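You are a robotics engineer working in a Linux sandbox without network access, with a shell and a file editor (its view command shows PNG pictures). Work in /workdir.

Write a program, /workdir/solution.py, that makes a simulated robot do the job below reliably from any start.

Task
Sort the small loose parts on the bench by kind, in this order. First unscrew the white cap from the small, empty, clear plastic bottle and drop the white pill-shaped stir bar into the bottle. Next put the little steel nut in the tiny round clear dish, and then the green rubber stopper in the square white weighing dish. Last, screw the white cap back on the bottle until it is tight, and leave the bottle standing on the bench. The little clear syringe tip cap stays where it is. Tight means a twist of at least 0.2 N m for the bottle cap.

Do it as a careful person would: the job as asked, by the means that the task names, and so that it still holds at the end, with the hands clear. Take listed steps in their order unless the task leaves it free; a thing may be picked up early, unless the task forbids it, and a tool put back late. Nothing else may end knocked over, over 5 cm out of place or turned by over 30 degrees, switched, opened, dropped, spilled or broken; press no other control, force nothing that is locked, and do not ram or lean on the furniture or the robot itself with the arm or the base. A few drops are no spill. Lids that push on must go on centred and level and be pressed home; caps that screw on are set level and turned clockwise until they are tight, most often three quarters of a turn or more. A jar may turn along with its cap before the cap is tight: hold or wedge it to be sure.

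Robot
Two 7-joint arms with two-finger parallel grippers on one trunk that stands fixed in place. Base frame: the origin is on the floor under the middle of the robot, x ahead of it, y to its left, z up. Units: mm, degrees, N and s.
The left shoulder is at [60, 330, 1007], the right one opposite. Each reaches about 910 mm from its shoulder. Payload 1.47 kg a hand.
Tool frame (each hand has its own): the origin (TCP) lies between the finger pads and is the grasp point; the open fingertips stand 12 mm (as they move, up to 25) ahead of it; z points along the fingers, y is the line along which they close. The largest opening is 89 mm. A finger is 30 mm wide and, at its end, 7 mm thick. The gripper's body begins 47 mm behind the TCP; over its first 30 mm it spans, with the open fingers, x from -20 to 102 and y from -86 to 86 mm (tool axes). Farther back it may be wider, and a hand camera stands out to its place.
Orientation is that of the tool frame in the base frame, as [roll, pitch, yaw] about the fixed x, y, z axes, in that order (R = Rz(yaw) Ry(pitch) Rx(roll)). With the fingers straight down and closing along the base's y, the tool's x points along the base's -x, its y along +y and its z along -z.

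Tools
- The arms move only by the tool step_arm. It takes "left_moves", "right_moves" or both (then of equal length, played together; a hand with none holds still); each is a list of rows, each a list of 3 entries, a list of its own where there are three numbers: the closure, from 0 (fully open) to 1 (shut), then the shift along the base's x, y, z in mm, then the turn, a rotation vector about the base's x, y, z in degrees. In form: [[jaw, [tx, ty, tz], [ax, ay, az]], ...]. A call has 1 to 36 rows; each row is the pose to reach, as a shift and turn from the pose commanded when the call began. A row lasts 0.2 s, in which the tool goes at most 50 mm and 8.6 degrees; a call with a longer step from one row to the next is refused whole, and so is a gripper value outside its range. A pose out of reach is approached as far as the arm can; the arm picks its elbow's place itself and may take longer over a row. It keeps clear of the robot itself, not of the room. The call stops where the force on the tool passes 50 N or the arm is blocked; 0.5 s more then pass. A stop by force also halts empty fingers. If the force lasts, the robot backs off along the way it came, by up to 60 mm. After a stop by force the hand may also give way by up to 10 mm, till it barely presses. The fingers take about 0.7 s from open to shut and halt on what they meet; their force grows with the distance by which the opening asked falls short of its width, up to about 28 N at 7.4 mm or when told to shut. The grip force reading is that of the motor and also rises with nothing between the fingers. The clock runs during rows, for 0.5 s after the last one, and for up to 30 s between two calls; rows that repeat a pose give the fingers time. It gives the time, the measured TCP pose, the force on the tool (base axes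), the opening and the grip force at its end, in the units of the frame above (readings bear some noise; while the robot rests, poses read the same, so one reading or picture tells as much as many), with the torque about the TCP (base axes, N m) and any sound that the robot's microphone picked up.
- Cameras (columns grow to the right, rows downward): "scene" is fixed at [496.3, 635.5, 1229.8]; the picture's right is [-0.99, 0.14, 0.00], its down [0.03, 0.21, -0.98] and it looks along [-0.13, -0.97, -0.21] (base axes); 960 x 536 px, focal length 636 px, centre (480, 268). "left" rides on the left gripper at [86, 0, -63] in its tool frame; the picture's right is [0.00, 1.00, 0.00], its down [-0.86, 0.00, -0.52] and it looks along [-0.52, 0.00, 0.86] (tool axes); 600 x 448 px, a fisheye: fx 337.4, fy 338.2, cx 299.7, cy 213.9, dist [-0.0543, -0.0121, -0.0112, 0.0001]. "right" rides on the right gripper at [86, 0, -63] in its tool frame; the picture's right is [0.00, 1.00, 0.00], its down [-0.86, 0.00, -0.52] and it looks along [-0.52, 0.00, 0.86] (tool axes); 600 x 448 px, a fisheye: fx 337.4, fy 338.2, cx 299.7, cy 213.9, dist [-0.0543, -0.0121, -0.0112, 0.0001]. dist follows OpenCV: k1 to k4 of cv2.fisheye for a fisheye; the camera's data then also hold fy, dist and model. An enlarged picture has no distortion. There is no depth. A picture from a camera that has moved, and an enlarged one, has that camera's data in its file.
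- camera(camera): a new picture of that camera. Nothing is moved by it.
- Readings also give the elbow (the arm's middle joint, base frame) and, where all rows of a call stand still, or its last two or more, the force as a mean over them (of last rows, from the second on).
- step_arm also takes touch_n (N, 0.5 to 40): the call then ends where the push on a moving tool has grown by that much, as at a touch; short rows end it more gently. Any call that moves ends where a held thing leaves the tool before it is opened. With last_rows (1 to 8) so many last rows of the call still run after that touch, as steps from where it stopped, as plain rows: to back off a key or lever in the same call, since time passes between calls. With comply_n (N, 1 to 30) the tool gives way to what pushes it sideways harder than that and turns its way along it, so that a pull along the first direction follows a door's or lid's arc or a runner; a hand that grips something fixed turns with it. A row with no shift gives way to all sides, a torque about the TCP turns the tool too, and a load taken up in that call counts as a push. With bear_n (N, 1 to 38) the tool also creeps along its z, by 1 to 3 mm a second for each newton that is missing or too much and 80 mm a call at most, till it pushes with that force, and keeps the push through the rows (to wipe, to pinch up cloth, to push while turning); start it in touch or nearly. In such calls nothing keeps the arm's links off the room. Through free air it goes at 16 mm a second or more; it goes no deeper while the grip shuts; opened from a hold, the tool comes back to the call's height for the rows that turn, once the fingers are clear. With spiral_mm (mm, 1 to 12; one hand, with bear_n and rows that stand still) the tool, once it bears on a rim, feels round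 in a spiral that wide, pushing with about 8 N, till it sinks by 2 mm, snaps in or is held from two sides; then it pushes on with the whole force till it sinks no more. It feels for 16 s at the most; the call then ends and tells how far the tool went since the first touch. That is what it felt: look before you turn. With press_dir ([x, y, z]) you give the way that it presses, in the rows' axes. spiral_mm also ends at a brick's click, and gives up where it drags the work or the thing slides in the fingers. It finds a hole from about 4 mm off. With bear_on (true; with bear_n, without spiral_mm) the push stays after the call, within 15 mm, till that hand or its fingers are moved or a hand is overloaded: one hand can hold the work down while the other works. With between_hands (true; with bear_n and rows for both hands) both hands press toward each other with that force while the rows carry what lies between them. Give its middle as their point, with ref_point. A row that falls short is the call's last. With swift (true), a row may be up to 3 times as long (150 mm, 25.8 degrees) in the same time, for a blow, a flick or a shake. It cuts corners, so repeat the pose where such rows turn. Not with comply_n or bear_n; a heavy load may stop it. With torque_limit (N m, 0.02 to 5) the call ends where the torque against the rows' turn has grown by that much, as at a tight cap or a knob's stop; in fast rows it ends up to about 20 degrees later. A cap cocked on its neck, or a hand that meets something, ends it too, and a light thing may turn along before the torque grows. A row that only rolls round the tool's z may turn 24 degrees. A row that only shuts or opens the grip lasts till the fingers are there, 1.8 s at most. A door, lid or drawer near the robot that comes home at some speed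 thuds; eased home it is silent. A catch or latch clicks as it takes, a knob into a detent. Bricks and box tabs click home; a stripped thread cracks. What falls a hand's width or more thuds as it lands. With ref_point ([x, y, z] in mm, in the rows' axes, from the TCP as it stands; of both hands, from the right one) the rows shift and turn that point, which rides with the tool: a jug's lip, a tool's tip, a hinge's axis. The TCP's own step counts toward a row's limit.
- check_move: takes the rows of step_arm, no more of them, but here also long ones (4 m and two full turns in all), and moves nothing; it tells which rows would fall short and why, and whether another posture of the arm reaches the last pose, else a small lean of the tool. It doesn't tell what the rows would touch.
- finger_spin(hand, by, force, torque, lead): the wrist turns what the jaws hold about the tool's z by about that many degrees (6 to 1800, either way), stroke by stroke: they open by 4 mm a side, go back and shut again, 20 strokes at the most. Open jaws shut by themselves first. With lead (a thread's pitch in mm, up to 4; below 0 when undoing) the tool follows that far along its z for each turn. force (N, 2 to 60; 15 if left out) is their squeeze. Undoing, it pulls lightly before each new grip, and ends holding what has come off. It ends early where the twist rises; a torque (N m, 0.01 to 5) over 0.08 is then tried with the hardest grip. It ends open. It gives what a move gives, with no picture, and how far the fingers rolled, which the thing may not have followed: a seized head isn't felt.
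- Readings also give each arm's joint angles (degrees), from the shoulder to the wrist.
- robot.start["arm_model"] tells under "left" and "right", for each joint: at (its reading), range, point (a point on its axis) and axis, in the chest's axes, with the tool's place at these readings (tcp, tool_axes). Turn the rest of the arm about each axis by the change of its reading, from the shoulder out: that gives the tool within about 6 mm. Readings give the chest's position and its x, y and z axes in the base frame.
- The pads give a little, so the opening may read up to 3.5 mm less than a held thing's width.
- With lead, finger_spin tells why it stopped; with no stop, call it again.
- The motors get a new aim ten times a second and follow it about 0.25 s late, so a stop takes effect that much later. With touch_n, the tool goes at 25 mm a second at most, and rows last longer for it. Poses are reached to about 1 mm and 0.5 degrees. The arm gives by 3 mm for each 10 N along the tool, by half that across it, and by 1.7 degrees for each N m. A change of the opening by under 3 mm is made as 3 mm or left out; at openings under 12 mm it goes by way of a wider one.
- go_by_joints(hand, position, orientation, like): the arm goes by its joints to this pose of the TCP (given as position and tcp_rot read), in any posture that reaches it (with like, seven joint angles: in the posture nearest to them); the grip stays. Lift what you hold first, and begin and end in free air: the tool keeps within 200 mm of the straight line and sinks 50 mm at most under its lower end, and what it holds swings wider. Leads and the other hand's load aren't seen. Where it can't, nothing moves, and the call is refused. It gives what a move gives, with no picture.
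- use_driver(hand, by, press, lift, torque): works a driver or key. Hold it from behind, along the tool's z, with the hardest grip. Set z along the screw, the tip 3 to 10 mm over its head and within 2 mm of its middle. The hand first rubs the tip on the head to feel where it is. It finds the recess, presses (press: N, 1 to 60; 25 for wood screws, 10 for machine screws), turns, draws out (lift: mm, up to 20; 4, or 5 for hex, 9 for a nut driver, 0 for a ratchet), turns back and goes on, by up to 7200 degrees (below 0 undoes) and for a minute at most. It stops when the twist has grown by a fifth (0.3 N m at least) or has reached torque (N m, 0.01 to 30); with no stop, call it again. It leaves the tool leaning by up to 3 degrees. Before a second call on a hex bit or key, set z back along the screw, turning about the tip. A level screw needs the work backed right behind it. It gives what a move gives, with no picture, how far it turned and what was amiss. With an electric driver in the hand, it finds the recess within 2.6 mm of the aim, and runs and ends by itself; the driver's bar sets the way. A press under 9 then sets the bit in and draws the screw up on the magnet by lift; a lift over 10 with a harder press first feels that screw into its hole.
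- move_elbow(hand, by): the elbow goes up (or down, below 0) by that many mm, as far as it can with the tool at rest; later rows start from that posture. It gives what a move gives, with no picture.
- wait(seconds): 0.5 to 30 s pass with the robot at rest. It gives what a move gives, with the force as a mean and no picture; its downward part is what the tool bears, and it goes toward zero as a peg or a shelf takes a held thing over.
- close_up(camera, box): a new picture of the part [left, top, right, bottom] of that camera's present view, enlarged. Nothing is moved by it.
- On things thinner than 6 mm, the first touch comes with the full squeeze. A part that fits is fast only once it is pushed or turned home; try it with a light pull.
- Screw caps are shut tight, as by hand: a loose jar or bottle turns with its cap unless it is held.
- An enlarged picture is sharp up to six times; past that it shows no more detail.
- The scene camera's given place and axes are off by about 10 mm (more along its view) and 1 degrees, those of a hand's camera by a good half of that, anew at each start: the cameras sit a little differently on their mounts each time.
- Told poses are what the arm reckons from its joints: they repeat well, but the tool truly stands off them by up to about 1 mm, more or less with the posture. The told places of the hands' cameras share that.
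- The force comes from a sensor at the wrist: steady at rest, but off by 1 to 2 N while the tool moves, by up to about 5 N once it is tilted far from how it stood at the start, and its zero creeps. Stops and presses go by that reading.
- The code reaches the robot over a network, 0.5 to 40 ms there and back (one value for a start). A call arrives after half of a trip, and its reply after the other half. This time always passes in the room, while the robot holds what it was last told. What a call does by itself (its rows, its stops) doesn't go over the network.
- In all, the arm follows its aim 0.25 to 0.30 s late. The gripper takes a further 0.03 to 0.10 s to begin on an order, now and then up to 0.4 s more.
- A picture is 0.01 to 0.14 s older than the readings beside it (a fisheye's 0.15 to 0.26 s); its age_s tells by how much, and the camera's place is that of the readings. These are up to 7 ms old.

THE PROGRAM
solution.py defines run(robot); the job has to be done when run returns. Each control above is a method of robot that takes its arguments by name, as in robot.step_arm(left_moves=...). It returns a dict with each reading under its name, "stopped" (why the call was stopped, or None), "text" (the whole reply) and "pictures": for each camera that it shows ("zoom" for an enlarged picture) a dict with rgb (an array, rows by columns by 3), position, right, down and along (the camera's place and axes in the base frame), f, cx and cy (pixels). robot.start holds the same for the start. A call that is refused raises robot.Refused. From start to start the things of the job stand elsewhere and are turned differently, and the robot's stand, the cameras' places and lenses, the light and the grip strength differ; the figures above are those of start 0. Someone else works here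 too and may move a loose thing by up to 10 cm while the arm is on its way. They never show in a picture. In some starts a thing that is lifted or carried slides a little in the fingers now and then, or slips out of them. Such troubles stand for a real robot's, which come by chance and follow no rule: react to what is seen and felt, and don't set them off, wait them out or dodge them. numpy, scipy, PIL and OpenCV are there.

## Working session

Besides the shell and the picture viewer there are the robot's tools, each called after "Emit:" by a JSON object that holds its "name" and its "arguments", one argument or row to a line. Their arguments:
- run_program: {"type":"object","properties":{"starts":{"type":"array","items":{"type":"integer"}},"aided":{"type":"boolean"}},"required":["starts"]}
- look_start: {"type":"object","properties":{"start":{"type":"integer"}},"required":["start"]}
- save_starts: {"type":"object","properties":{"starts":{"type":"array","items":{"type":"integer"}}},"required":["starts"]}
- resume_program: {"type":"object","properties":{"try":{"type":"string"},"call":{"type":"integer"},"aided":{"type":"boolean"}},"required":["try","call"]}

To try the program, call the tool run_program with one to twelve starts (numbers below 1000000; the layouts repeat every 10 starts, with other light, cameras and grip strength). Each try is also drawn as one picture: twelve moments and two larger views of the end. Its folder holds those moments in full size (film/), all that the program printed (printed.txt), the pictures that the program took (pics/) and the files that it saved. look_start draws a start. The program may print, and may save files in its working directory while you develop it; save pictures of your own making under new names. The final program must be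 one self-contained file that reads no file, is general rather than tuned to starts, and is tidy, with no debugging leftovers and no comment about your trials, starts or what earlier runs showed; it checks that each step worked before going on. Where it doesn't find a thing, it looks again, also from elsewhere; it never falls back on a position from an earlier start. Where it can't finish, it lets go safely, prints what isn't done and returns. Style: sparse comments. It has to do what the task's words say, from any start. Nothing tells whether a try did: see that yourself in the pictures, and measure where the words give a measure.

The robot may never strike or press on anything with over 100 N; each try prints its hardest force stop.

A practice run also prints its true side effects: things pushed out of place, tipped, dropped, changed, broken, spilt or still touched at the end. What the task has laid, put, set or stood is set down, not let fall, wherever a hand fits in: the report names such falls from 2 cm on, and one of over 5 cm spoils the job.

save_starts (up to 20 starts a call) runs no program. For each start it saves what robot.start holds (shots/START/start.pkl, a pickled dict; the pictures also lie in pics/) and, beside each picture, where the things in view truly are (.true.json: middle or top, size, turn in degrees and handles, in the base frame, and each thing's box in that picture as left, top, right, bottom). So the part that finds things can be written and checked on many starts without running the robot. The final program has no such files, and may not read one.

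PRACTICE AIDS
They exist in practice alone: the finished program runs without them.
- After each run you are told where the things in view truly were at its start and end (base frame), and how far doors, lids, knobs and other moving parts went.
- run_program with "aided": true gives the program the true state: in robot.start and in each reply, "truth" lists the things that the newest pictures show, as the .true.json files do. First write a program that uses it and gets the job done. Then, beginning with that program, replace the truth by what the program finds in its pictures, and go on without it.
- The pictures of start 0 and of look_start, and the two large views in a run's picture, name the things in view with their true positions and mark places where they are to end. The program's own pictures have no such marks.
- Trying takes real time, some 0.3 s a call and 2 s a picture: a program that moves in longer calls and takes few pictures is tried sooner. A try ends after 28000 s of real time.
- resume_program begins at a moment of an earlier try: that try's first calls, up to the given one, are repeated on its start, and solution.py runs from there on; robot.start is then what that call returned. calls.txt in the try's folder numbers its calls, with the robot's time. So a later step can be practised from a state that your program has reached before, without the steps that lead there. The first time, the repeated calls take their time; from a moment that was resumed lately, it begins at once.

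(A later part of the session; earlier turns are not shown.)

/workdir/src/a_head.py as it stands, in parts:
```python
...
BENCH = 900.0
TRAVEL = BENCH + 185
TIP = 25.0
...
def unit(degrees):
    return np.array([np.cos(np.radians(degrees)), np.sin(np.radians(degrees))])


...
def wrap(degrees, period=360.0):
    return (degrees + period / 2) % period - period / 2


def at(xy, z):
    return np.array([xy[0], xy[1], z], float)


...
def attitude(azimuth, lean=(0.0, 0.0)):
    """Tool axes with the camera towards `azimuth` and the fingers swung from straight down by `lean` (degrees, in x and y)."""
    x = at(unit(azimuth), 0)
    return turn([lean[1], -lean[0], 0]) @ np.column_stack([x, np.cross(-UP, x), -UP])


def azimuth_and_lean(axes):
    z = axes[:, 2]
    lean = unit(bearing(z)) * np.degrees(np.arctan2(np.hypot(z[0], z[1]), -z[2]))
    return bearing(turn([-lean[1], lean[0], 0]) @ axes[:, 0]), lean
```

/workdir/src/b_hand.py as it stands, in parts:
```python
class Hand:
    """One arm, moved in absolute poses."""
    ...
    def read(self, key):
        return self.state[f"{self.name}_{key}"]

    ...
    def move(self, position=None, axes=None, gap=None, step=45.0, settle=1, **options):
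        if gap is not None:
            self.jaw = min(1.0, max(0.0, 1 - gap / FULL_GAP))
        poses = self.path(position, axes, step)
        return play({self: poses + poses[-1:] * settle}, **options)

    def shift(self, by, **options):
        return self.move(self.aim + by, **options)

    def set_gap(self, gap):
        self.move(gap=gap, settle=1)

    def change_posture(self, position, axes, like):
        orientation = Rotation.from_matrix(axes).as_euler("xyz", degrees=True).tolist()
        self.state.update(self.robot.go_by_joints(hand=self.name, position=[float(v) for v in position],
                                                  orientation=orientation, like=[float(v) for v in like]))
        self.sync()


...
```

```bash
cd /workdir; cat src/x_mech.py; cat runs/010_start7/calls.txt | tail -70
```

```text
import pickle,time
warnings.simplefilter('ignore')
def run(robot):
    st=dict(robot.start); L=Hand(robot,st,'left'); Rt=Hand(robot,st,'right'); TR={}; N=[0]
    def tr(n):
        for t in st.get('truth',[]): TR[t['name']]=t
        return TR[n]
    def xy(n): return np.array(tr(n)['centre'][:2])
    def T(*ns): print('      ',[(n.split()[-1],tr(n)['centre'],tr(n)['yaw'],tr(n)['tilt']) for n in ns])
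    def br(h,tag,stop=None):
        tr('bottle cap'); print(tag,h.name[0],h.read('position'),round(azimuth_and_lean(h.axes)[0]),'F',h.read('wrist_force'),'T',h.read('torque'),'gap',h.gap,'t',st['clock'],(stop or '')[:150],[l for l in st['text'].split('\n') if not l.startswith(('left','right','chest','clock','stopped'))])
    def snap(h,tag,box=(150,60,450,360)):
        r=robot.close_up(camera=h.name,box=list(box)); st['truth']=r['truth']; tr('bottle cap'); p=r['pictures']['zoom']; n=f'm{N[0]:02d}_{tag}'; N[0]+=1
        cv2.imwrite(n+'.png',p['rgb'][...,::-1]); pickle.dump(dict({k:v for k,v in p.items() if k!='rgb'},p=h.position,R=h.axes,gap=h.gap,truth=dict(TR),h=h.name),open(n+'.pkl','wb'))
    def park(h): h.move(at([380,h.shoulder[1]*1.2],1150),attitude(90 if h is Rt else -90),settle=0)
    def lean_for(h,p,z): 
        return unit(h.outward(p))*np.clip((h.distance(p)-(680 if z<1000 else 610))/4.3,0,30)
    def hold(c,psi):
        A=attitude(psi,80*unit(psi)); G=at(c-8*unit(psi),BENCH+52)
        L.change_posture(G+[0,0,200],A,[50,30,12,105,-125,55,140]); snap(L,'holdhi',(150,200,450,448)); L.move(G+[0,0,40],A); s=L.move(G,A,touch_n=5); snap(L,'holdlo'); L.set_gap(0); br(L,'hold',s)
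    def unhold():
        L.set_gap(89); L.shift([0,0,200]); L.change_posture(at([400,200],1170),attitude(-90),L.upright_joints); br(L,'unhold')
    def pick(h,p,az,tipz,gap,tag):
        A=attitude(az,lean_for(h,p,900)); A1=attitude(az,lean_for(h,p,1100))
        h.move(at(p,TRAVEL-TIP)-TIP*A1[:,2],A1,gap=gap); snap(h,tag+'hi',(130,20,470,360))
        h.move(at(p,BENCH+55)-TIP*A[:,2],A); snap(h,tag+'lo')
        h.move(at(p,tipz+8)-TIP*A[:,2],A)
        s=h.move(at(p,tipz-(4 if tipz==BENCH else 0))-TIP*A[:,2],A,touch_n=2,settle=0); br(h,'down',s)
        if s: h.shift([0,0,0.7],settle=0)
        h.set_gap(0); br(h,'grip'); s=h.move(at(p,TRAVEL-TIP)-TIP*A1[:,2],A1,step=30); br(h,'lift',s); snap(h,tag+'held',(220,220,380,380))
    def place(h,p,az,tipz,gap,tag,touch):
        A=attitude(az,lean_for(h,p,900)); A1=attitude(az,lean_for(h,p,1100))
        s=h.move(at(p,TRAVEL-TIP)-TIP*A1[:,2],A1); br(h,'over',s); snap(h,tag+'hi',(130,20,470,360))
        h.move(at(p,tipz+8)-TIP*A[:,2],A)
        s=h.move(at(p,tipz-3*touch)-TIP*A[:,2],A,touch_n=2,settle=0); br(h,'set',s)
        h.set_gap(gap); h.move(at(p,BENCH+70)-TIP*A[:,2],A); snap(h,tag+'done'); h.move(at(p,TRAVEL-TIP)-TIP*A1[:,2],A1)
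    c=xy('bottle cap'); psi=PSI[int(round(c[0]))]; spot=np.array(SPOT[int(round(c[0]))],float)
    park(Rt); hold(c,psi)
    Rt.move(at(c,TRAVEL),attitude(psi-30),gap=48); snap(Rt,'capover')
    s=Rt.move(at(c,1021),touch_n=5); br(Rt,'oncap',s)
    for k in range(6):
        Rt.set_gap(0); s=Rt.move(Rt.aim+[0,0,0.5],attitude(psi+30),settle=0); br(Rt,'undo',s); T('plastic bottle','bottle cap')
        if k<5: Rt.set_gap(44); Rt.move(axes=attitude(psi-30),settle=0)
    s=Rt.shift([0,0,25],touch_n=4); br(Rt,'off',s); br(L,''); T('plastic bottle','bottle cap'); snap(L,'neck')
    Rt.move(at(c,TRAVEL),attitude(psi)); snap(Rt,'capheld',(200,180,400,380)); snap(L,'neck')
    place(Rt,spot,Rt.outward(spot)+60,BENCH+5,48,'capdown',1); T('bottle cap')
    park(Rt); unhold(); T('plastic bottle')
    b=xy('magnetic stir bar'); az=tr('magnetic stir bar')['yaw']; az=L.outward(b)+wrap(az-L.outward(b)+40,180)-40
    pick(L,b+11*unit(az),az,BENCH,30,'bar'); T('magnetic stir bar')
    c=xy('plastic bottle'); o=L.outward(c); A=attitude(o,65*unit(o)); end=A@[-18,0,21]
    s=L.move(at(c,1009+60)-end,A); br(L,'tilt',s); T('magnetic stir bar'); snap(L,'barover')
    L.move(at(c,1009+15)-end,A); snap(L,'barlow',(220,220,380,380)); s=L.move(at(c,1009+0.5)-end,A,touch_n=2); br(L,'in',s); T('magnetic stir bar','plastic bottle')
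    L.set_gap(22); br(L,'open'); L.shift([0,0,60]); T('magnetic stir bar','plastic bottle'); snap(L,'dropped')
    A=attitude(o,30*unit(o)); L.move(at(c,1009+130)-A@[86,0,-63],A,gap=60); snap(L,'inside',(200,114,400,314))
    n=xy('steel nut'); pick(L,n,L.outward(n)-100,BENCH,30,'nut'); T('steel nut')
    d=xy('small clear dish'); place(L,d,L.outward(d)-100,BENCH+9,24,'dish',0); T('steel nut','small clear dish'); park(L)
    n=xy('rubber stopper'); pick(Rt,n,Rt.outward(n)+100,BENCH+21,45,'stopper'); T('rubber stopper')
    d=xy('weighing dish'); place(Rt,d,Rt.outward(d)-90,BENCH+22,40,'wdish',1); T('rubber stopper','weighing dish')
    pick(Rt,xy('bottle cap'),Rt.outward(spot)+60,BENCH+6,50,'cap'); T('bottle cap')
    c=xy('plastic bottle'); park(Rt); hold(c,psi); c=xy('plastic bottle')
    Rt.move(at(c,TRAVEL),attitude(psi+30)); snap(Rt,'recap'); Rt.move(at(c,1009+6+TIP+5)); br(Rt,'above'); T('plastic bottle','bottle cap'); snap(L,'above')
    s=Rt.move(at(c,1015),touch_n=4,settle=0); br(Rt,'seat',s); T('plastic bottle','bottle cap'); snap(L,'seated')
    for k in range(8):
        s=Rt.move(axes=attitude(psi-30),settle=0,bear_n=4,torque_limit=0.15); br(Rt,'do',s); T('plastic bottle','bottle cap')
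        if s: break
        Rt.set_gap(44); Rt.move(axes=attitude(psi+30),settle=0); Rt.set_gap(0)
    for k in range(8):
        az=azimuth_and_lean(Rt.aim_axes)[0]
        if wrap(az-psi)<-28: Rt.set_gap(44); Rt.move(axes=attitude(psi+30),settle=0); Rt.set_gap(0); az=psi+30
        s=Rt.move(axes=attitude(az-4),settle=1); br(Rt,'tight',s); T('plastic bottle','bottle cap')
        if abs(Rt.twist)>0.45: break
    Rt.set_gap(55); Rt.shift([0,0,80]); park(Rt); L.set_gap(89); L.shift([0,0,200]); T('plastic bottle','bottle cap')
PSI={479:-12,591:-20,604:-15}; SPOT={479:(540,-250),591:(500,-400),604:(480,-300)}
92 127.6 s close_up
93 129.4 s step_arm
94 130.3 s step_arm
95 131.7 s step_arm
96 133.4 s step_arm
97 133.4 s close_up
98 136.8 s step_arm
99 140.2 s step_arm
100 140.2 s close_up
101 141.8 s step_arm
102 142.9 s step_arm
103 144.1 s step_arm
104 145.2 s step_arm
105 145.2 s close_up
106 146.6 s step_arm
107 151.1 s step_arm
108 151.2 s close_up
109 152.6 s step_arm
110 152.6 s close_up
111 153.5 s step_arm
112 154.4 s step_arm
113 156.0 s step_arm
114 157.9 s step_arm
115 158.0 s close_up
116 160.6 s step_arm
117 166.2 s go_by_joints
118 166.2 s close_up
119 167.8 s step_arm
120 168.8 s step_arm
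121 168.8 s close_up
122 170.0 s step_arm
123 173.4 s step_arm
124 173.4 s close_up
125 174.4 s step_arm
126 174.4 s close_up
127 175.4 s step_arm
128 175.4 s close_up
129 177.7 s step_arm
130 179.7 s step_arm
131 181.8 s step_arm
132 183.0 s step_arm
133 184.2 s step_arm
134 185.7 s step_arm
135 187.9 s step_arm
136 189.3 s step_arm
137 191.8 s step_arm
138 194.0 s step_arm
139 196.2 s step_arm
140 197.3 s step_arm
141 198.6 s step_arm
142 200.6 s step_arm
143 202.8 s step_arm
144 203.9 s step_arm
145 205.4 s step_arm
146 206.3 s step_arm
147 207.3 s step_arm
148 208.3 s step_arm
149 209.2 s step_arm
150 210.3 s step_arm
151 211.2 s step_arm
152 212.8 s step_arm
153 214.0 s step_arm
154 215.4 s step_arm
155 216.3 s step_arm
156 217.3 s step_arm
157 218.7 s step_arm
158 219.8 s step_arm
159 222.4 s step_arm
160 223.7 s step_arm
161 225.5 s step_arm
```

```bash
cd /workdir; cat runs/010_start7/printed.txt | cut -c1-330
```

```text
hold l [471.4, -126.5, 951.6] -12 F [0.0, -0.6, 0.1] T [0.03, 0.02, 0.09] gap 58.8 t 13.9  []
oncap r [478.6, -128.7, 1021.0] -42 F [-0.1, 0.2, 0.3] T [-0.01, -0.01, 0.0] gap 47.6 t 21.4  []
undo r [478.9, -128.3, 1022.2] 18 F [0.7, 1.1, 0.3] T [-0.04, 0.0, -0.01] gap 32.8 t 24.9  []
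       [('bottle', [480.0, -128.0, 955.0], -169.0, 0), ('cap', [480.0, -128.0, 1002.0], -109.0, 0)]
undo r [479.0, -128.6, 1022.7] 18 F [1.5, 2.2, 0.1] T [-0.01, -0.04, -0.04] gap 32.8 t 31.1  []
       [('bottle', [479.0, -128.0, 955.0], -169.0, 0), ('cap', [479.0, -128.0, 1003.0], -49.0, 0)]
undo r [479.6, -128.6, 1023.3] 18 F [1.5, 2.4, 2.4] T [0.03, -0.01, -0.03] gap 32.8 t 37.0  []
       [('bottle', [479.0, -128.0, 955.0], -169.0, 0), ('cap', [479.0, -128.0, 1004.0], 11.0, 0)]
undo r [479.5, -128.6, 1023.8] 18 F [1.0, 1.6, 0.3] T [-0.02, -0.03, -0.03] gap 32.8 t 43.2  []
       [('bottle', [479.0, -128.0, 955.0], -169.0, 0), ('cap', [479.0, -128.0, 1004.0], 71.0, 0)]
undo r [479.5, -128.6, 1024.2] 18 F [1.0, 1.0, 0.1] T [0.04, -0.05, -0.01] gap 32.8 t 49.4  []
       [('bottle', [479.0, -128.0, 955.0], -169.0, 0), ('cap', [479.0, -128.0, 1005.0], 131.0, 0)]
undo r [479.4, -128.5, 1024.0] 18 F [0.1, 0.6, 0.0] T [0.0, -0.01, -0.01] gap 32.8 t 55.0  []
       [('bottle', [480.0, -128.0, 955.0], -169.0, 0), ('cap', [480.0, -128.0, 1005.0], -168.0, 0)]
off r [479.0, -129.3, 1048.9] 18 F [-0.2, 0.0, -0.2] T [0.01, -0.02, -0.01] gap 32.8 t 56.8  []
 l [471.1, -126.5, 951.9] -12 F [0.2, -0.5, 0.0] T [0.02, 0.01, 0.07] gap 58.8 t 56.8  []
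       [('bottle', [480.0, -128.0, 955.0], -169.0, 0), ('cap', [479.0, -129.0, 1030.0], -168.0, 0)]
over r [540.1, -250.6, 1085.4] 69 F [-0.3, 0.3, -0.2] T [-0.05, -0.03, 0.0] gap 32.8 t 61.3  []
set r [540.0, -250.0, 929.5] 69 F [-0.1, 0.0, 0.5] T [0.01, -0.02, 0.0] gap 32.8 t 64.2 stopped in row 1 (right hand): the force on the tool changed by as much as was asked; the commanded pose now lies on the row's line, as far along as t []
       [('cap', [540.0, -249.0, 910.0], -116.0, 0)]
unhold l [400.1, 199.9, 1170.2] -90 F [0.2, 0.2, 0.1] T [-0.02, 0.04, 0.0] gap 88.8 t 77.9  []
       [('bottle', [480.0, -128.0, 954.0], -169.0, 0)]
down l [554.2, 172.8, 924.8] -129 F [-0.1, 0.2, 0.7] T [0.0, 0.03, 0.0] gap 29.7 t 83.7 stopped in row 1 (left hand): the force on the tool changed by as much as was asked; the commanded pose now lies on the row's line, as far along as th []
grip l [554.2, 172.7, 925.5] -129 F [0.1, 0.2, 0.1] T [-0.02, 0.03, 0.0] gap 8.1 t 85.8  []
lift l [554.7, 172.6, 1084.9] -129 F [0.2, 0.0, 0.0] T [0.0, 0.03, -0.02] gap 8.1 t 87.8  []
       [('bar', [561.0, 181.0, 1063.0], -129.0, 0)]
tilt l [471.5, -119.9, 1093.7] -48 F [0.2, -0.5, -0.2] T [0.03, 0.01, 0.01] gap 8.1 t 93.2  []
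       [('bar', [482.0, -130.0, 1076.0], -48.0, 66)]
in l [472.1, -119.5, 1034.3] -48 F [0.2, -0.5, 0.0] T [0.04, 0.01, 0.01] gap 8.1 t 95.6  []
       [('bar', [482.0, -130.0, 1016.0], -48.0, 66), ('bottle', [480.0, -128.0, 954.0], -169.0, 0)]
open l [472.0, -119.6, 1034.4] -48 F [0.3, -0.4, 0.1] T [0.04, 0.02, 0.0] gap 22.1 t 96.8  ['heard: thud']
       [('bar', [472.0, -120.0, 908.0], 133.0, 174), ('bottle', [479.0, -127.0, 954.0], -169.0, 0)]
down l [493.2, 98.3, 924.7] -128 F [-0.1, 0.3, 0.7] T [0.0, 0.03, -0.01] gap 30.0 t 107.9 stopped in row 1 (left hand): the force on the tool changed by as much as was asked; the commanded pose now lies on the row's line, as far along as th []
grip l [493.4, 98.2, 925.7] -128 F [0.1, 0.1, 0.1] T [-0.02, 0.03, -0.01] gap 10.9 t 110.0  []
lift l [494.8, 97.2, 1085.4] -128 F [0.2, 0.1, -0.1] T [-0.02, 0.03, 0.0] gap 10.9 t 112.0  []
       [('nut', [495.0, 97.0, 1062.0], 111.0, 0)]
over l [523.5, -32.6, 1084.8] -138 F [0.1, 0.2, 0.1] T [-0.04, 0.02, 0.0] gap 10.9 t 113.5  []
set l [523.4, -32.3, 933.6] -138 F [0.1, 0.1, 0.0] T [-0.02, 0.01, -0.01] gap 10.9 t 116.0  []
       [('nut', [524.0, -31.0, 906.0], 104.0, 0), ('dish', [523.0, -32.0, 903.0], -56.0, 0)]
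down r [536.1, 42.2, 945.7] 138 F [0.0, -0.1, 0.1] T [0.02, 0.01, 0.01] gap 44.8 t 130.3  []
grip r [536.2, 42.2, 945.9] 138 F [0.3, -0.1, 0.3] T [0.04, 0.02, 0.01] gap 24.4 t 131.7  []
lift r [535.6, 42.0, 1084.9] 138 F [-0.2, -0.1, 0.0] T [0.02, -0.02, 0.0] gap 24.4 t 133.4  []
       [('stopper', [536.0, 42.0, 1057.0], 129.0, 0)]
over r [671.6, -142.8, 1085.2] -73 F [0.2, -0.3, 0.0] T [0.04, 0.03, 0.01] gap 24.4 t 140.2  []
set r [675.2, -142.1, 949.8] -73 F [0.2, -0.1, 1.2] T [0.01, 0.02, 0.0] gap 24.4 t 142.9 stopped in row 1 (right hand): the force on the tool changed by as much as was asked; the commanded pose now lies on the row's line, as far along as t []
       [('stopper', [675.0, -141.0, 922.0], -82.0, 0), ('dish', [675.0, -142.0, 913.0], 106.0, 0)]
down r [539.8, -249.2, 930.9] 69 F [-0.1, -0.1, 0.2] T [0.02, -0.01, 0.0] gap 50.1 t 154.4  []
grip r [539.7, -249.2, 930.9] 69 F [-0.1, -0.2, 0.3] T [0.04, -0.01, 0.0] gap 32.8 t 156.0  []
lift r [540.2, -248.8, 1085.1] 69 F [-0.1, 0.0, 0.3] T [0.0, 0.0, 0.0] gap 32.8 t 157.9  []
       [('cap', [540.0, -249.0, 1065.0], -116.0, 0)]
hold l [471.2, -125.5, 1000.0] -12 F [-0.2, -0.2, 4.3] T [0.13, 0.02, 0.09] gap 24.1 t 170.0 stopped in row 1 (left hand): the force on the tool changed by as much as was asked; the commanded pose now lies on the row's line, as far along as th []
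above r [477.8, -127.3, 1046.8] 18 F [-0.2, -0.7, 4.2] T [0.01, 0.04, 0.0] gap 32.8 t 174.4  []
       [('bottle', [478.0, -127.0, 954.0], -171.0, 0), ('cap', [477.0, -127.0, 1027.0], -168.0, 0)]
seat r [478.2, -127.2, 1047.0] 18 F [0.1, -0.3, 1.3] T [0.02, 0.02, -0.01] gap 32.8 t 175.4 stopped in row 1 (right hand): the force on the tool changed by as much as was asked; the commanded pose now lies on the row's line, as far along as t []
       [('bottle', [478.0, -127.0, 955.0], -171.0, 0), ('cap', [478.0, -127.0, 1027.0], -168.0, 1)]
do r [478.4, -128.2, 1047.1] -42 F [2.2, -2.7, 3.8] T [-0.1, -0.03, 0.05] gap 32.8 t 177.7  []
       [('bottle', [478.0, -126.0, 954.0], -171.0, 0), ('cap', [478.0, -128.0, 1027.0], 132.0, 1)]
do r [480.2, -129.1, 1046.2] -42 F [3.8, -3.5, 5.3] T [-0.15, -0.09, 0.08] gap 33.6 t 184.2  []
       [('bottle', [477.0, -126.0, 954.0], -171.0, 0), ('cap', [482.0, -130.0, 1026.0], 74.0, 7)]
do r [479.7, -127.8, 1044.7] -42 F [3.8, -2.3, 4.5] T [-0.09, -0.09, 0.07] gap 33.9 t 191.8  []
       [('bottle', [477.0, -127.0, 954.0], -171.0, 0), ('cap', [484.0, -131.0, 1026.0], 16.0, 8)]
do r [479.9, -128.0, 1044.1] -42 F [4.7, -1.9, 5.9] T [-0.1, -0.13, 0.08] gap 33.6 t 198.6  []
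       [('bottle', [477.0, -127.0, 954.0], -171.0, 0), ('cap', [486.0, -133.0, 1026.0], -41.0, 7)]
do r [479.3, -126.3, 1041.5] -17 F [-0.2, 0.4, 0.8] T [0.07, 0.0, 0.01] gap 33.9 t 205.4 stopped in row 3 (right hand): the torque grew by the amount asked; the commanded pose is now the measured one []
       [('bottle', [475.0, -130.0, 954.0], -171.0, 0), ('cap', [492.0, -130.0, 1023.0], -69.0, 9)]
tight r [479.8, -125.9, 1041.7] -21 F [1.0, 1.0, 0.6] T [0.07, -0.02, 0.03] gap 33.9 t 206.3  []
       [('bottle', [474.0, -130.0, 954.0], -171.0, 0), ('cap', [492.0, -130.0, 1023.0], -73.0, 9)]
tight r [479.8, -126.3, 1041.9] -25 F [2.0, 1.9, 0.2] T [0.11, -0.08, 0.06] gap 33.9 t 207.3  []
       [('bottle', [474.0, -131.0, 955.0], -171.0, 0), ('cap', [492.0, -131.0, 1023.0], -77.0, 9)]
tight r [479.4, -125.7, 1041.9] -29 F [2.5, 1.9, 0.1] T [0.1, -0.06, 0.07] gap 33.9 t 208.3  []
       [('bottle', [473.0, -131.0, 955.0], -171.0, 0), ('cap', [491.0, -132.0, 1023.0], -81.0, 9)]
tight r [479.8, -125.7, 1041.9] -33 F [2.9, 2.4, 1.0] T [0.12, -0.1, 0.08] gap 33.9 t 209.2  []
       [('bottle', [473.0, -131.0, 955.0], -172.0, 0), ('cap', [491.0, -133.0, 1023.0], -85.0, 9)]
tight r [480.1, -125.1, 1042.1] -37 F [2.8, 2.3, 0.8] T [0.13, -0.07, 0.07] gap 33.9 t 210.3  []
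       [('bottle', [473.0, -131.0, 954.0], -172.0, 0), ('cap', [491.0, -133.0, 1024.0], -89.0, 9)]
tight r [480.4, -125.6, 1042.1] -41 F [3.7, 3.0, 0.6] T [0.14, -0.13, 0.11] gap 33.9 t 211.2  []
       [('bottle', [472.0, -132.0, 954.0], -172.0, 0), ('cap', [490.0, -134.0, 1024.0], -93.0, 9)]
tight r [479.4, -125.9, 1041.5] 14 F [0.1, -0.3, 0.1] T [0.04, 0.02, 0.0] gap 0.0 t 216.3  []
       [('bottle', [475.0, -129.0, 954.0], -171.0, 0), ('cap', [617.0, -156.0, 910.0], -119.0, 180)]
tight r [479.4, -126.2, 1041.6] 10 F [0.1, -0.3, 0.0] T [0.04, 0.01, 0.0] gap 0.0 t 217.3  []
       [('bottle', [475.0, -130.0, 955.0], -171.0, 0), ('cap', [617.0, -156.0, 910.0], -119.0, 180)]
       [('bottle', [475.0, -130.0, 954.0], -171.0, 0), ('cap', [617.0, -156.0, 910.0], -119.0, 180)]
```

```bash
cd /workdir; ls runs/010_start7 runs/010_start7/film; cat mont.py; cat geo.py; cat tr.py; sed -n 1,60p kin.py; cat k2.py
```

```text
runs/010_start7:
calls.txt
film
film.png
m00_holdhi.pkl
m00_holdhi.png
m01_holdlo.pkl
m01_holdlo.png
m02_capover.pkl
m02_capover.png
m03_neck.pkl
m03_neck.png
m04_capheld.pkl
m04_capheld.png
m05_neck.pkl
m05_neck.png
m06_capdownhi.pkl
m06_capdownhi.png
m07_capdowndone.pkl
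m07_capdowndone.png
m08_barhi.pkl
m08_barhi.png
m09_barlo.pkl
m09_barlo.png
m10_barheld.pkl
m10_barheld.png
m11_barover.pkl
m11_barover.png
m12_barlow.pkl
m12_barlow.png
m13_dropped.pkl
m13_dropped.png
m14_inside.pkl
m14_inside.png
m15_nuthi.pkl
m15_nuthi.png
m16_nutlo.pkl
m16_nutlo.png
m17_nutheld.pkl
m17_nutheld.png
m18_dishhi.pkl
m18_dishhi.png
m19_dishdone.pkl
m19_dishdone.png
m20_stopperhi.pkl
m20_stopperhi.png
m21_stopperlo.pkl
m21_stopperlo.png
m22_stopperheld.pkl
m22_stopperheld.png
m23_wdishhi.pkl
m23_wdishhi.png
m24_wdishdone.pkl
m24_wdishdone.png
m25_caphi.pkl
m25_caphi.png
m26_caplo.pkl
m26_caplo.png
m27_capheld.pkl
m27_capheld.png
m28_holdhi.pkl
m28_holdhi.png
m29_holdlo.pkl
m29_holdlo.png
m30_recap.pkl
m30_recap.png
m31_above.pkl
m31_above.png
m32_seated.pkl
m32_seated.png
pics
printed.txt
solution.py

runs/010_start7/film:
00_0s.png
01_21s.png
02_38s.png
03_49s.png
04_67s.png
05_84s.png
06_107s.png
07_126s.png
08_151s.png
09_170s.png
10_201s.png
11_226s.png
import cv2,numpy as np,sys
def mont(files,out,cols=3,w=None):
    ims=[cv2.imread(f) if isinstance(f,str) else f for f in files]
    if w: ims=[cv2.resize(i,(w,int(i.shape[0]*w/i.shape[1])),interpolation=cv2.INTER_AREA if w<i.shape[1] else cv2.INTER_CUBIC) for i in ims]
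    H=max(i.shape[0] for i in ims);W=max(i.shape[1] for i in ims)
    rows=(len(ims)+cols-1)//cols
    M=np.zeros((rows*H,cols*W,3),np.uint8)
    for k,i in enumerate(ims):
        if i.ndim==2: i=cv2.cvtColor(i,cv2.COLOR_GRAY2BGR)
        M[k//cols*H:k//cols*H+i.shape[0],k%cols*W:k%cols*W+i.shape[1]]=i
    cv2.imwrite(out,M)
if __name__=='__main__':
    mont(sys.argv[4:],sys.argv[1],int(sys.argv[2]),int(sys.argv[3]) or None)
import numpy as np, cv2
def project(c,P):
    v=np.asarray(P,float)-c['position']
    x,y,z=v@c['right'],v@c['down'],v@c['along']
    if 'dist' in c:
        r=np.hypot(x,y)+1e-9; t=np.arctan2(r,z); k=c['dist']; t2=t*t
        s=t*(1+t2*(k[0]+t2*(k[1]+t2*(k[2]+t2*k[3]))))/r
        return np.stack([c['cx']+c['f']*x*s,c['cy']+c['fy']*y*s],-1)
    return np.stack([c['cx']+c['f']*x/z,c['cy']+c['f']*y/z],-1)
import json,pickle,sys,glob
def truth(s):
    T={}
    for c in ('scene','left','right'):
        d=json.load(open(f'shots/{s}/pics/000_{c}.true.json'))
        L=d if isinstance(d,list) else d.get('things',d)
        for t in L: T.setdefault(t['name'],t)
    return T
if __name__=='__main__':
    for s in range(20):
        T=truth(s); d=pickle.load(open(f'shots/{s}/start.pkl','rb'))
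        print('==',s,d['left_position'],d['right_position'],d['chest position'] if 'chest position' in d else '',d['pictures']['scene']['position'])
        for n,t in T.items(): print('   ',n,{k:v for k,v in t.items() if k not in('name','box')})
import numpy as np,pickle
from scipy.spatial.transform import Rotation as Rot
from scipy.optimize import least_squares
M=pickle.load(open('shots/0/start.pkl','rb'))['arm_model']
def fk(h,q):
    m=M[h]; R=np.eye(3); t=np.array([0,0,1007.]); pts=[]
    for a,p,d in zip(m['axis'],m['point'],np.array(q)-m['at']):
        p=np.array(p); pts.append(R@p+t)
        Q=Rot.from_rotvec(np.array(a)*np.radians(d)).as_matrix(); t=t+R@(p-Q@p); R=R@Q
    return R@m['tcp']+t, R@np.array(m['tool_axes']).T, np.array(pts)
def ik(h,p,R,q0):
    lo,hi=np.array(M[h]['range']).T
    def f(q):
        a,b,_=fk(h,q); return np.r_[a-p,3*Rot.from_matrix(b@R.T).as_rotvec(degrees=True),0.003*(q-q0)]
    r=least_squares(f,np.clip(q0,lo+6,hi-6),bounds=(lo+5,hi-5)); return r.x,np.linalg.norm(r.fun[:6])
def side(psi,th,up=True):
    a,t=np.radians([psi,th]); z=np.array([np.cos(a)*np.cos(t),np.sin(a)*np.cos(t),-np.sin(t)]); x=np.array([np.cos(a)*np.sin(t),np.sin(a)*np.sin(t),np.cos(t)])*(1 if up else -1)
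    return np.column_stack([x,np.cross(z,x),z])
if __name__=='__main__':
    np.set_printoptions(precision=0,suppress=True,linewidth=200)
    for psi,th,up in[(-30,0,True),(0,0,True),(0,20,False),(-20,20,False)]:
      for P in([470,-100,940.],[470,-270,940.],[520,-30,940]):
        q=np.array(M['left']['at']); p0,R0,_=fk('left',q); R1=side(psi,th,up)
        if not up: q[6]+=0
        q,e=ik('left',np.array(P),R1,q+[0,0,0,0,0,-60,180*up])
        print(psi,th,up,P,q,round(e,1),fk('left',q)[2][[3,4,6]].tolist() and fk('left',q)[2][[3,4,6]].ravel())
from kin import *
np.set_printoptions(precision=0,suppress=True,linewidth=200)
lo,hi=np.array(M['left']['range']).T
def ik2(h,p,R,q0):
    def f(q):
        a,b,_=fk(h,q); m=np.minimum(q-lo,hi-q); return np.r_[a-p,3*Rot.from_matrix(b@R.T).as_rotvec(degrees=True),0.003*(q-q0),0.03*np.maximum(0,25-m)]
    r=least_squares(f,np.clip(q0,lo+6,hi-6),bounds=(lo+1,hi-1)); return r.x,np.linalg.norm(r.fun[:6])
for P in([435,-270],[480,-60],[590,-176],[635,-88]):
  for psi in(15,0,-20,-40,-55,-70,-90):
    o=[]
    for q0 in([55,36,12,104,-140,61,150],[30,36,-12,104,140,61,-150]):
        q,e=ik2('left',np.array(P+[952.]),side(psi,10),np.array(q0,float)); pts=fk('left',q)[2]
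        o.append(f"{q} e{e:.0f} el{pts[3]} w{pts[4][2]:.0f}" if e<2 else '-')
    print(P,psi,*o,sep=' | ')
```

```bash
cd /workdir; cat > src/x_recap.py <<'EOF'
import pickle,time
warnings.simplefilter('ignore')
OFF=np.array([0.,0.]); 
def run(robot):
    st=dict(robot.start); L=Hand(robot,st,'left'); Rt=Hand(robot,st,'right'); TR={}; N=[0]
    Rt.jaw=1.0
    def tr(n):
        for t in st.get('truth',[]): TR[t['name']]=t
        return TR[n]
    def xy(n): return np.array(tr(n)['centre'][:2])
    def T(*ns): print('      ',[(n.split()[-1],tr(n)['centre'],tr(n)['yaw'],tr(n)['tilt']) for n in ns])
    def br(h,tag,stop=None):
        print(tag,h.name[0],h.read('position'),round(azimuth_and_lean(h.axes)[0]),'F',h.read('wrist_force'),'T',h.read('torque'),'gap',h.gap,'t',st['clock'],(stop or '')[:60],[l for l in st['text'].split('\n') if not l.startswith(('left','right','chest','clock','stopped'))])
    def snap(h,tag,box=(150,60,450,360)):
        r=robot.close_up(camera=h.name,box=list(box)); st['truth']=r['truth']; tr('bottle cap'); p=r['pictures']['zoom']; n=f'm{N[0]:02d}_{tag}'; N[0]+=1
        cv2.imwrite(n+'.png',p['rgb'][...,::-1]); pickle.dump(dict({k:v for k,v in p.items() if k!='rgb'},p=h.position,R=h.axes,gap=h.gap,truth=dict(TR),h=h.name),open(n+'.pkl','wb'))
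    def park(h): h.move(at([380,h.shoulder[1]*1.2],1150),attitude(90 if h is Rt else -90),settle=0)
    def hold(c,psi):
        A=attitude(psi,80*unit(psi)); G=at(c-8*unit(psi),BENCH+52); L.set_gap(89)
        L.change_posture(G+[0,0,200],A,[50,30,12,105,-125,55,140]); L.move(G+[0,0,40],A); s=L.move(G,A,touch_n=5); snap(L,'holdlo'); L.set_gap(0); br(L,'hold',s)
    psi=-12; c=np.array([479.,-127.]); hold(c,psi); snap(L,'held'); c=xy('plastic bottle'); print(c)
    Rt.move(at(c,TRAVEL),attitude(psi+30)); Rt.move(at(c,1009+6+TIP+5)); br(Rt,'above'); T('plastic bottle','bottle cap'); snap(L,'above')
    s=Rt.move(at(c,1015),touch_n=4,settle=0); br(Rt,'seat',s); T('plastic bottle','bottle cap'); snap(L,'seated')
    for k in range(8):
        s=Rt.move(axes=attitude(psi-30),settle=0,bear_n=4,torque_limit=0.15); br(Rt,'do',s); T('plastic bottle','bottle cap')
        if s: break
        Rt.set_gap(44); Rt.move(axes=attitude(psi+30),settle=0); Rt.set_gap(0)
    for k in range(8):
        az=azimuth_and_lean(Rt.aim_axes)[0]
        if wrap(az-psi)<-28: Rt.set_gap(44); Rt.move(axes=attitude(psi+30),settle=0); Rt.set_gap(0); az=psi+30
        s=Rt.move(axes=attitude(az-4),settle=1); br(Rt,'tight',s); br(L,''); T('plastic bottle','bottle cap')
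        if abs(Rt.twist)>0.45: break
    Rt.set_gap(55); Rt.shift([0,0,80]); snap(L,'end'); park(Rt); L.set_gap(89); L.shift([0,0,200]); T('plastic bottle','bottle cap')
EOF
cat src/a_head.py src/b_hand.py src/x_recap.py > solution.py
```

```text
(no output)
```

Emit:
{"name": "resume_program", "arguments": {
  "try": "010_start7",
  "call": 116,
  "aided": true
}}

```text
start 7: the program ran to its end; ended at 224 s after 44 calls; force stops 0; side effects: none; picture: runs/011_start7/film.png
truly, at the start (base frame, mm): plastic bottle middle [479.0, -129.0, 954.0], turned -168.0 degrees; magnetic stir bar middle [561.0, 181.0, 904.0], turned -129.0 degrees; steel nut middle [494.0, 98.0, 902.0], turned 111.0 degrees; small clear dish middle [523.0, -32.0, 903.0], turned -56.0 degrees; rubber stopper middle [536.0, 42.0, 918.0], turned 129.0 degrees; weighing dish middle [675.0, -142.0, 913.0], turned 106.0 degrees; bottle cap middle [479.0, -129.0, 1002.0], turned -168.0 degrees; tube cap middle [541.0, 310.0, 993.0], turned -110.0 degrees; sample tube middle [541.0, 310.0, 948.0], turned -110.0 degrees; syringe tip cap middle [590.0, 128.0, 908.0], turned -90.0 degrees; glass beaker middle [608.0, 363.0, 945.0], turned -115.0 degrees
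truly, at the end (base frame, mm): plastic bottle middle [480.0, -127.0, 954.0], turned -170.0 degrees; magnetic stir bar middle [473.0, -119.0, 908.0], turned 132.0 degrees; steel nut middle [524.0, -31.0, 906.0], turned 104.0 degrees; small clear dish middle [523.0, -32.0, 903.0], turned -56.0 degrees; rubber stopper middle [675.0, -141.0, 922.0], turned -82.0 degrees; weighing dish middle [675.0, -142.0, 913.0], turned 106.0 degrees; bottle cap middle [480.0, -127.0, 1002.0], turned -136.0 degrees; microtube lid middle [762.0, -198.0, 1009.0], turned to -0.0 degrees (shut 0.0, open 130.0); tweezers arm middle [515.0, -580.0, 905.0], turned to -0.0 degrees (shut 0.0, open 3.0); tweezers middle [515.0, -588.0, 901.0], turned -93.0 degrees; microtube lid middle [763.0, -218.0, 1009.0], turned to -0.0 degrees (shut 0.0, open 130.0); microtube middle [762.0, -198.0, 989.0], turned -12.0 degrees; microtube lid middle [765.0, -238.0, 1009.0], turned to -0.0 degrees (shut 0.0, open 130.0); microtube middle [763.0, -218.0, 989.0], turned -5.0 degrees; microtube lid middle [779.0, -197.0, 1009.0], turned to -0.0 degrees (shut 0.0, open 130.0); microtube middle [765.0, -238.0, 989.0], turned 2.0 degrees
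truly, parts that move: tweezers arm turns from 0 (shut) to 3 (open) degrees: -0 at the start, -0 to -0 on the way, -0 at the end; z key slides from 0 (shut) to 1 (open) mm: -0 at the start, -0 to -0 on the way, -0 at the end; space key slides from 0 (shut) to 1 (open) mm: -0 at the start, -0 to -0 on the way, -0 at the end; s key slides from 0 (shut) to 1 (open) mm: -0 at the start, -0 to -0 on the way, -0 at the end; microtube lid turns from 0 (shut) to 130 (open) degrees: -0 at the start, -0 to -0 on the way, -0 at the end; microtube lid turns from 0 (shut) to 130 (open) degrees: -0 at the start, -0 to -0 on the way, -0 at the end; microtube lid turns from 0 (shut) to 130 (open) degrees: -0 at the start, -0 to -0 on the way, -0 at the end; microtube lid turns from 0 (shut) to 130 (open) degrees: -0 at the start, -0 to -0 on the way, -0 at the end
, 0.03] gap 32.8 t 187.0  []
       [('bottle', [480.0, -127.0, 955.0], -169.0, 0), ('cap', [480.0, -127.0, 1004.0], 75.0, 0)]
do r [478.7, -126.7, 1029.9] -42 F [-1.6, 1.7, 3.6] T [0.07, 0.05, 0.03] gap 32.8 t 192.8  []
       [('bottle', [480.0, -128.0, 955.0], -169.0, 0), ('cap', [480.0, -128.0, 1003.0], 15.0, 0)]
do r [478.9, -126.3, 1027.4] -42 F [-1.2, 2.6, 3.3] T [0.15, 0.0, 0.04] gap 32.8 t 199.1  []
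       [('bottle', [480.0, -127.0, 955.0], -169.0, 0), ('cap', [480.0, -128.0, 1003.0], -46.0, 0)]
do r [478.8, -126.6, 1024.9] -42 F [0.1, 1.8, 3.1] T [0.14, 0.01, 0.03] gap 32.8 t 205.7  []
       [('bottle', [480.0, -128.0, 955.0], -169.0, 0), ('cap', [480.0, -128.0, 1002.0], -106.0, 0)]
do r [478.6, -127.9, 1022.0] 5 F [-0.4, 0.7, 0.5] T [0.05, -0.02, -0.23] gap 32.8 t 210.9 stopped in row 3 (right hand): the torque grew by the amount []
       [('bottle', [480.0, -127.0, 955.0], -169.0, 0), ('cap', [480.0, -128.0, 1002.0], -120.0, 0)]
tight r [478.5, -127.9, 1022.2] 2 F [-0.2, 0.1, 0.1] T [-0.01, 0.01, 0.26] gap 32.8 t 211.8  []
 l [471.8, -126.0, 951.4] -13 F [0.4, -0.7, 0.0] T [0.02, 0.0, -0.19] gap 58.8 t 211.8  []
       [('bottle', [480.0, -128.0, 955.0], -170.0, 0), ('cap', [480.0, -128.0, 1002.0], -123.0, 0)]
tight r [478.5, -127.8, 1022.1] -2 F [-0.1, -0.1, 0.0] T [0.04, -0.02, 0.3] gap 32.8 t 212.8  []
 l [471.8, -126.0, 951.4] -13 F [0.2, -0.8, -0.1] T [0.02, 0.0, -0.23] gap 58.8 t 212.8  []
       [('bottle', [480.0, -128.0, 955.0], -170.0, 0), ('cap', [480.0, -128.0, 1002.0], -127.0, 0)]
tight r [478.4, -127.7, 1022.1] -6 F [-0.1, -0.3, 0.2] T [0.06, -0.01, 0.36] gap 32.8 t 213.8  []
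 l [471.8, -126.0, 951.4] -13 F [0.0, -0.8, 0.0] T [0.03, 0.01, -0.29] gap 58.8 t 213.8  []
       [('bottle', [480.0, -128.0, 955.0], -170.0, 0), ('cap', [480.0, -128.0, 1002.0], -131.0, 0)]
tight r [478.4, -127.6, 1022.0] -10 F [0.0, -0.4, 0.0] T [0.09, 0.0, 0.36] gap 32.8 t 214.7  []
 l [471.8, -126.1, 951.4] -13 F [0.0, -0.8, 0.0] T [0.01, 0.0, -0.28] gap 58.8 t 214.7  []
       [('bottle', [480.0, -128.0, 955.0], -170.0, 0), ('cap', [480.0, -128.0, 1002.0], -135.0, 0)]
tight r [478.1, -127.4, 1022.0] -13 F [-0.4, -0.9, 0.3] T [0.04, 0.03, 0.92] gap 32.8 t 215.7  []
 l [471.6, -126.1, 951.4] -14 F [0.6, 0.0, 0.3] T [-0.03, 0.0, -0.85] gap 58.8 t 215.7  []
       [('bottle', [480.0, -128.0, 954.0], -171.0, 0), ('cap', [480.0, -128.0, 1002.0], -138.0, 0)]
       [('bottle', [480.0, -127.0, 954.0], -170.0, 0), ('cap', [480.0, -127.0, 1002.0], -136.0, 0)]
```

```bash
cd /workdir; head -14 runs/011_start7/printed.txt | cut -c1-250; python3 mont.py v/a.png 3 450 runs/011_start7/m0*.png
```

```text
hold l [471.5, -125.6, 951.3] -12 F [0.1, -0.5, 0.4] T [0.02, 0.05, 0.06] gap 58.8 t 173.4  []
[ 480. -127.]
above r [478.4, -128.3, 1044.8] 18 F [-0.3, -0.1, 0.1] T [0.02, -0.04, 0.0] gap 32.8 t 177.8  []
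       [('bottle', [480.0, -127.0, 955.0], -169.0, 0), ('cap', [478.0, -128.0, 1024.0], -168.0, 0)]
seat r [478.8, -128.1, 1039.9] 18 F [-0.3, -0.2, 0.5] T [0.02, -0.01, 0.0] gap 32.8 t 179.0 stopped in row 1 (right hand): the force on the tool changed []
       [('bottle', [480.0, -127.0, 955.0], -169.0, 0), ('cap', [478.0, -128.0, 1020.0], -168.0, 0)]
do r [478.8, -128.2, 1033.0] -42 F [1.2, 0.9, 0.3] T [0.02, -0.03, 0.02] gap 32.8 t 181.2  []
       [('bottle', [479.0, -127.0, 955.0], -169.0, 0), ('cap', [478.0, -128.0, 1013.0], 133.0, 1)]
do r [478.9, -126.5, 1032.4] -42 F [0.3, 2.1, 3.1] T [0.05, -0.1, 0.03] gap 32.8 t 187.0  []
       [('bottle', [480.0, -127.0, 955.0], -169.0, 0), ('cap', [480.0, -127.0, 1004.0], 75.0, 0)]
do r [478.7, -126.7, 1029.9] -42 F [-1.6, 1.7, 3.6] T [0.07, 0.05, 0.03] gap 32.8 t 192.8  []
       [('bottle', [480.0, -128.0, 955.0], -169.0, 0), ('cap', [480.0, -128.0, 1003.0], 15.0, 0)]
do r [478.9, -126.3, 1027.4] -42 F [-1.2, 2.6, 3.3] T [0.15, 0.0, 0.04] gap 32.8 t 199.1  []
       [('bottle', [480.0, -127.0, 955.0], -169.0, 0), ('cap', [480.0, -128.0, 1003.0], -46.0, 0)]
```

View /workdir/v/a.png

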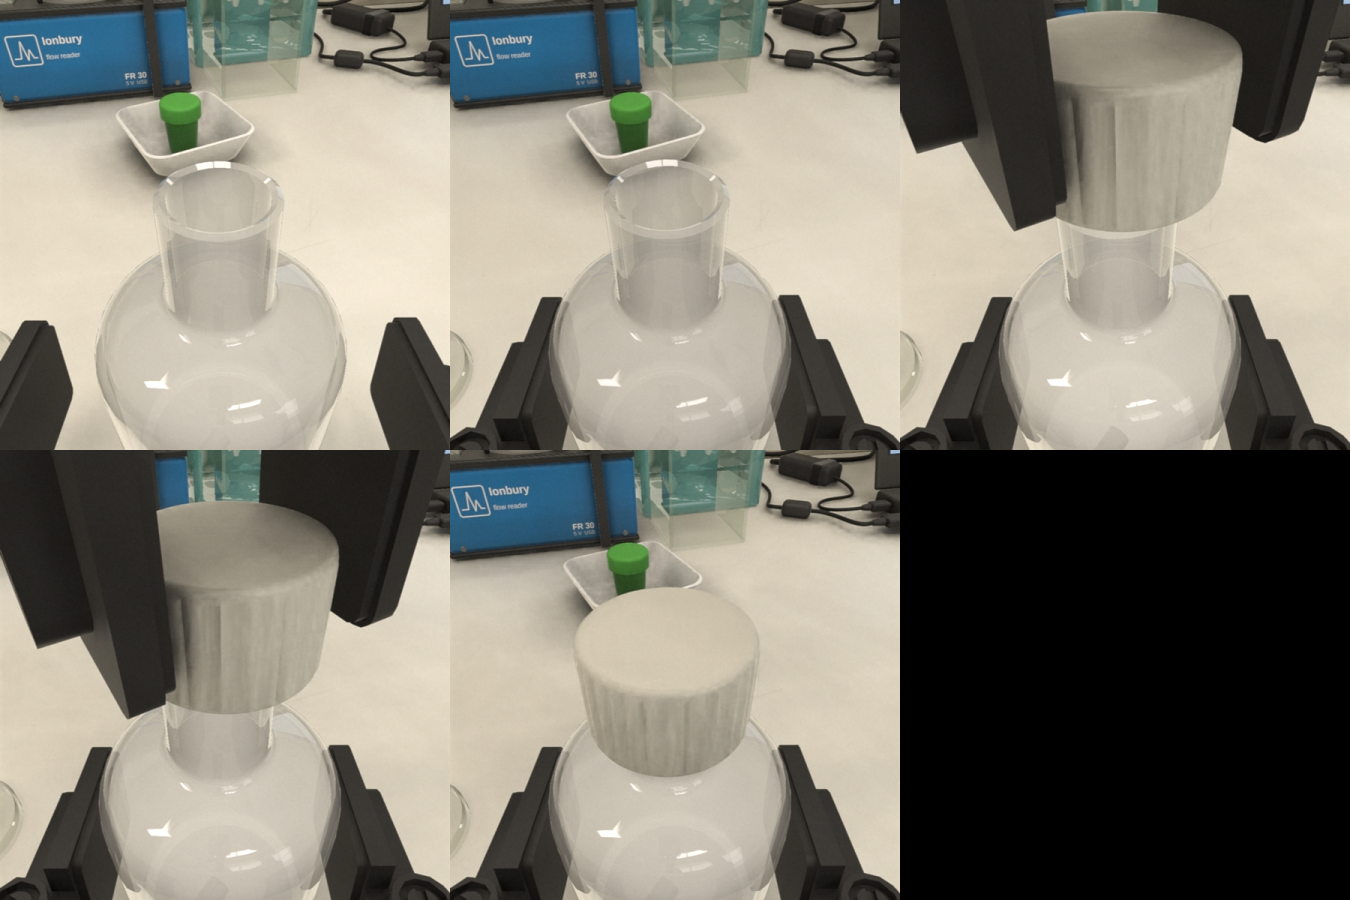

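```bash
cd /workdir
python3 - <<'EOF'
import pickle,numpy as np
L=pickle.load(open('runs/009_start10/log.pkl','rb'))
print(type(L),len(L))
for k,e in enumerate(L): print(k,{a:(np.round(b,0).tolist() if isinstance(b,np.ndarray) and b.size<4 else b) for a,b in e.items() if a not in('truth','R')})
print(pickle.load(open('runs/009_start10/d00.pkl','rb')))
EOF
ls runs/009_start10 | head -80 | tr '\n' ' '
```

```text
<class 'list'> 22
0 {'n': 'd00', 'h': 'left', 'kind': 'obl', 'name': '', 'p': [500.0, 110.0, 1120.0], 'gap': 88.9}
1 {'n': 'd01', 'h': 'right', 'kind': 'obl', 'name': '', 'p': [500.0, -330.0, 1120.0], 'gap': 88.9}
2 {'n': 'd02', 'h': 'left', 'kind': 'obl', 'name': '', 'p': [500.0, 339.0, 1120.0], 'gap': 88.9}
3 {'n': 'd03', 'h': 'right', 'kind': 'obl', 'name': '', 'p': [500.0, -110.0, 1119.0], 'gap': 88.9}
4 {'n': 'd04', 'h': 'left', 'kind': 'top', 'name': '', 'p': [520.0, 350.0, 1110.0], 'gap': 88.9}
5 {'n': 'd05', 'h': 'right', 'kind': 'top', 'name': '', 'p': [520.0, -110.0, 1110.0], 'gap': 88.9}
6 {'n': 'd06', 'h': 'left', 'kind': 'top', 'name': '', 'p': [520.0, 120.0, 1110.0], 'gap': 88.9}
7 {'n': 'd07', 'h': 'right', 'kind': 'top', 'name': '', 'p': [520.0, -330.0, 1110.0], 'gap': 88.9}
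8 {'n': 'd08', 'h': 'left', 'kind': 'fing', 'name': '', 'p': [450.0, 330.0, 1110.0], 'gap': 88.9}
9 {'n': 'd09', 'h': 'right', 'kind': 'fing', 'name': '', 'p': [450.0, -330.0, 1111.0], 'gap': 88.9}
10 {'n': 'd10', 'h': 'right', 'kind': 'high', 'name': 'bottle cap', 'p': [448.0, -270.0, 1110.0], 'gap': 48.6}
11 {'n': 'd11', 'h': 'right', 'kind': 'low', 'name': 'bottle cap', 'p': [449.0, -272.0, 1065.0], 'gap': 48.6}
12 {'n': 'd12', 'h': 'right', 'kind': 'high', 'name': 'magnetic stir bar', 'p': [540.0, -90.0, 1080.0], 'gap': 48.6}
13 {'n': 'd13', 'h': 'right', 'kind': 'low', 'name': 'magnetic stir bar', 'p': [540.0, -90.0, 985.0], 'gap': 48.6}
14 {'n': 'd14', 'h': 'left', 'kind': 'high', 'name': 'steel nut', 'p': [560.0, 76.0, 1079.0], 'gap': 48.6}
15 {'n': 'd15', 'h': 'left', 'kind': 'low', 'name': 'steel nut', 'p': [561.0, 77.0, 986.0], 'gap': 48.6}
16 {'n': 'd16', 'h': 'left', 'kind': 'high', 'name': 'small clear dish', 'p': [500.0, 32.0, 1081.0], 'gap': 48.6}
17 {'n': 'd17', 'h': 'left', 'kind': 'low', 'name': 'small clear dish', 'p': [500.0, 31.0, 984.0], 'gap': 48.6}
18 {'n': 'd18', 'h': 'right', 'kind': 'high', 'name': 'rubber stopper', 'p': [597.0, -102.0, 1080.0], 'gap': 48.6}
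19 {'n': 'd19', 'h': 'right', 'kind': 'low', 'name': 'rubber stopper', 'p': [597.0, -102.0, 985.0], 'gap': 48.6}
20 {'n': 'd20', 'h': 'right', 'kind': 'high', 'name': 'weighing dish', 'p': [511.0, -170.0, 1081.0], 'gap': 48.6}
21 {'n': 'd21', 'h': 'right', 'kind': 'low', 'name': 'weighing dish', 'p': [511.0, -171.0, 985.0], 'gap': 48.6}
{'position': array([ 413.3,  110.3, 1181.8]), 'right': array([-0.0033,  1.    ,  0.0033]), 'down': array([0.8551, 0.0011, 0.5185]), 'along': array([ 0.5185,  0.0046, -0.8551]), 'f': 483.4, 'cx': 301.6, 'cy': 351.3, 'age_s': 0.227}
calls.txt d00.pkl d00.png d01.pkl d01.png d02.pkl d02.png d03.pkl d03.png d04.pkl d04.png d05.pkl d05.png d06.pkl d06.png d07.pkl d07.png d08.pkl d08.png d09.pkl d09.png d10.pkl d10.png d11.pkl d11.png d12.pkl d12.png d13.pkl d13.png d14.pkl d14.png d15.pkl d15.png d16.pkl d16.png d17.pkl d17.png d18.pkl d18.png d19.pkl d19.png d20.pkl d20.png d21.pkl d21.png film film.png log.pkl pics printed.txt solution.py 
```

```bash
cd /workdir; python3 mont.py v/a.png 4 450 runs/009_start10/d0[0-7].png runs/009_start24/d0[4-7].png; python3 mont.py v/b.png 6 300 runs/009_start10/d1[0-9].png runs/009_start10/d2[01].png runs/009_start59/d1[0-9].png runs/009_start59/d2[01].png  runs/009_start24/d1[0-9].png runs/009_start24/d2[01].png
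```

```text
(no output)
```

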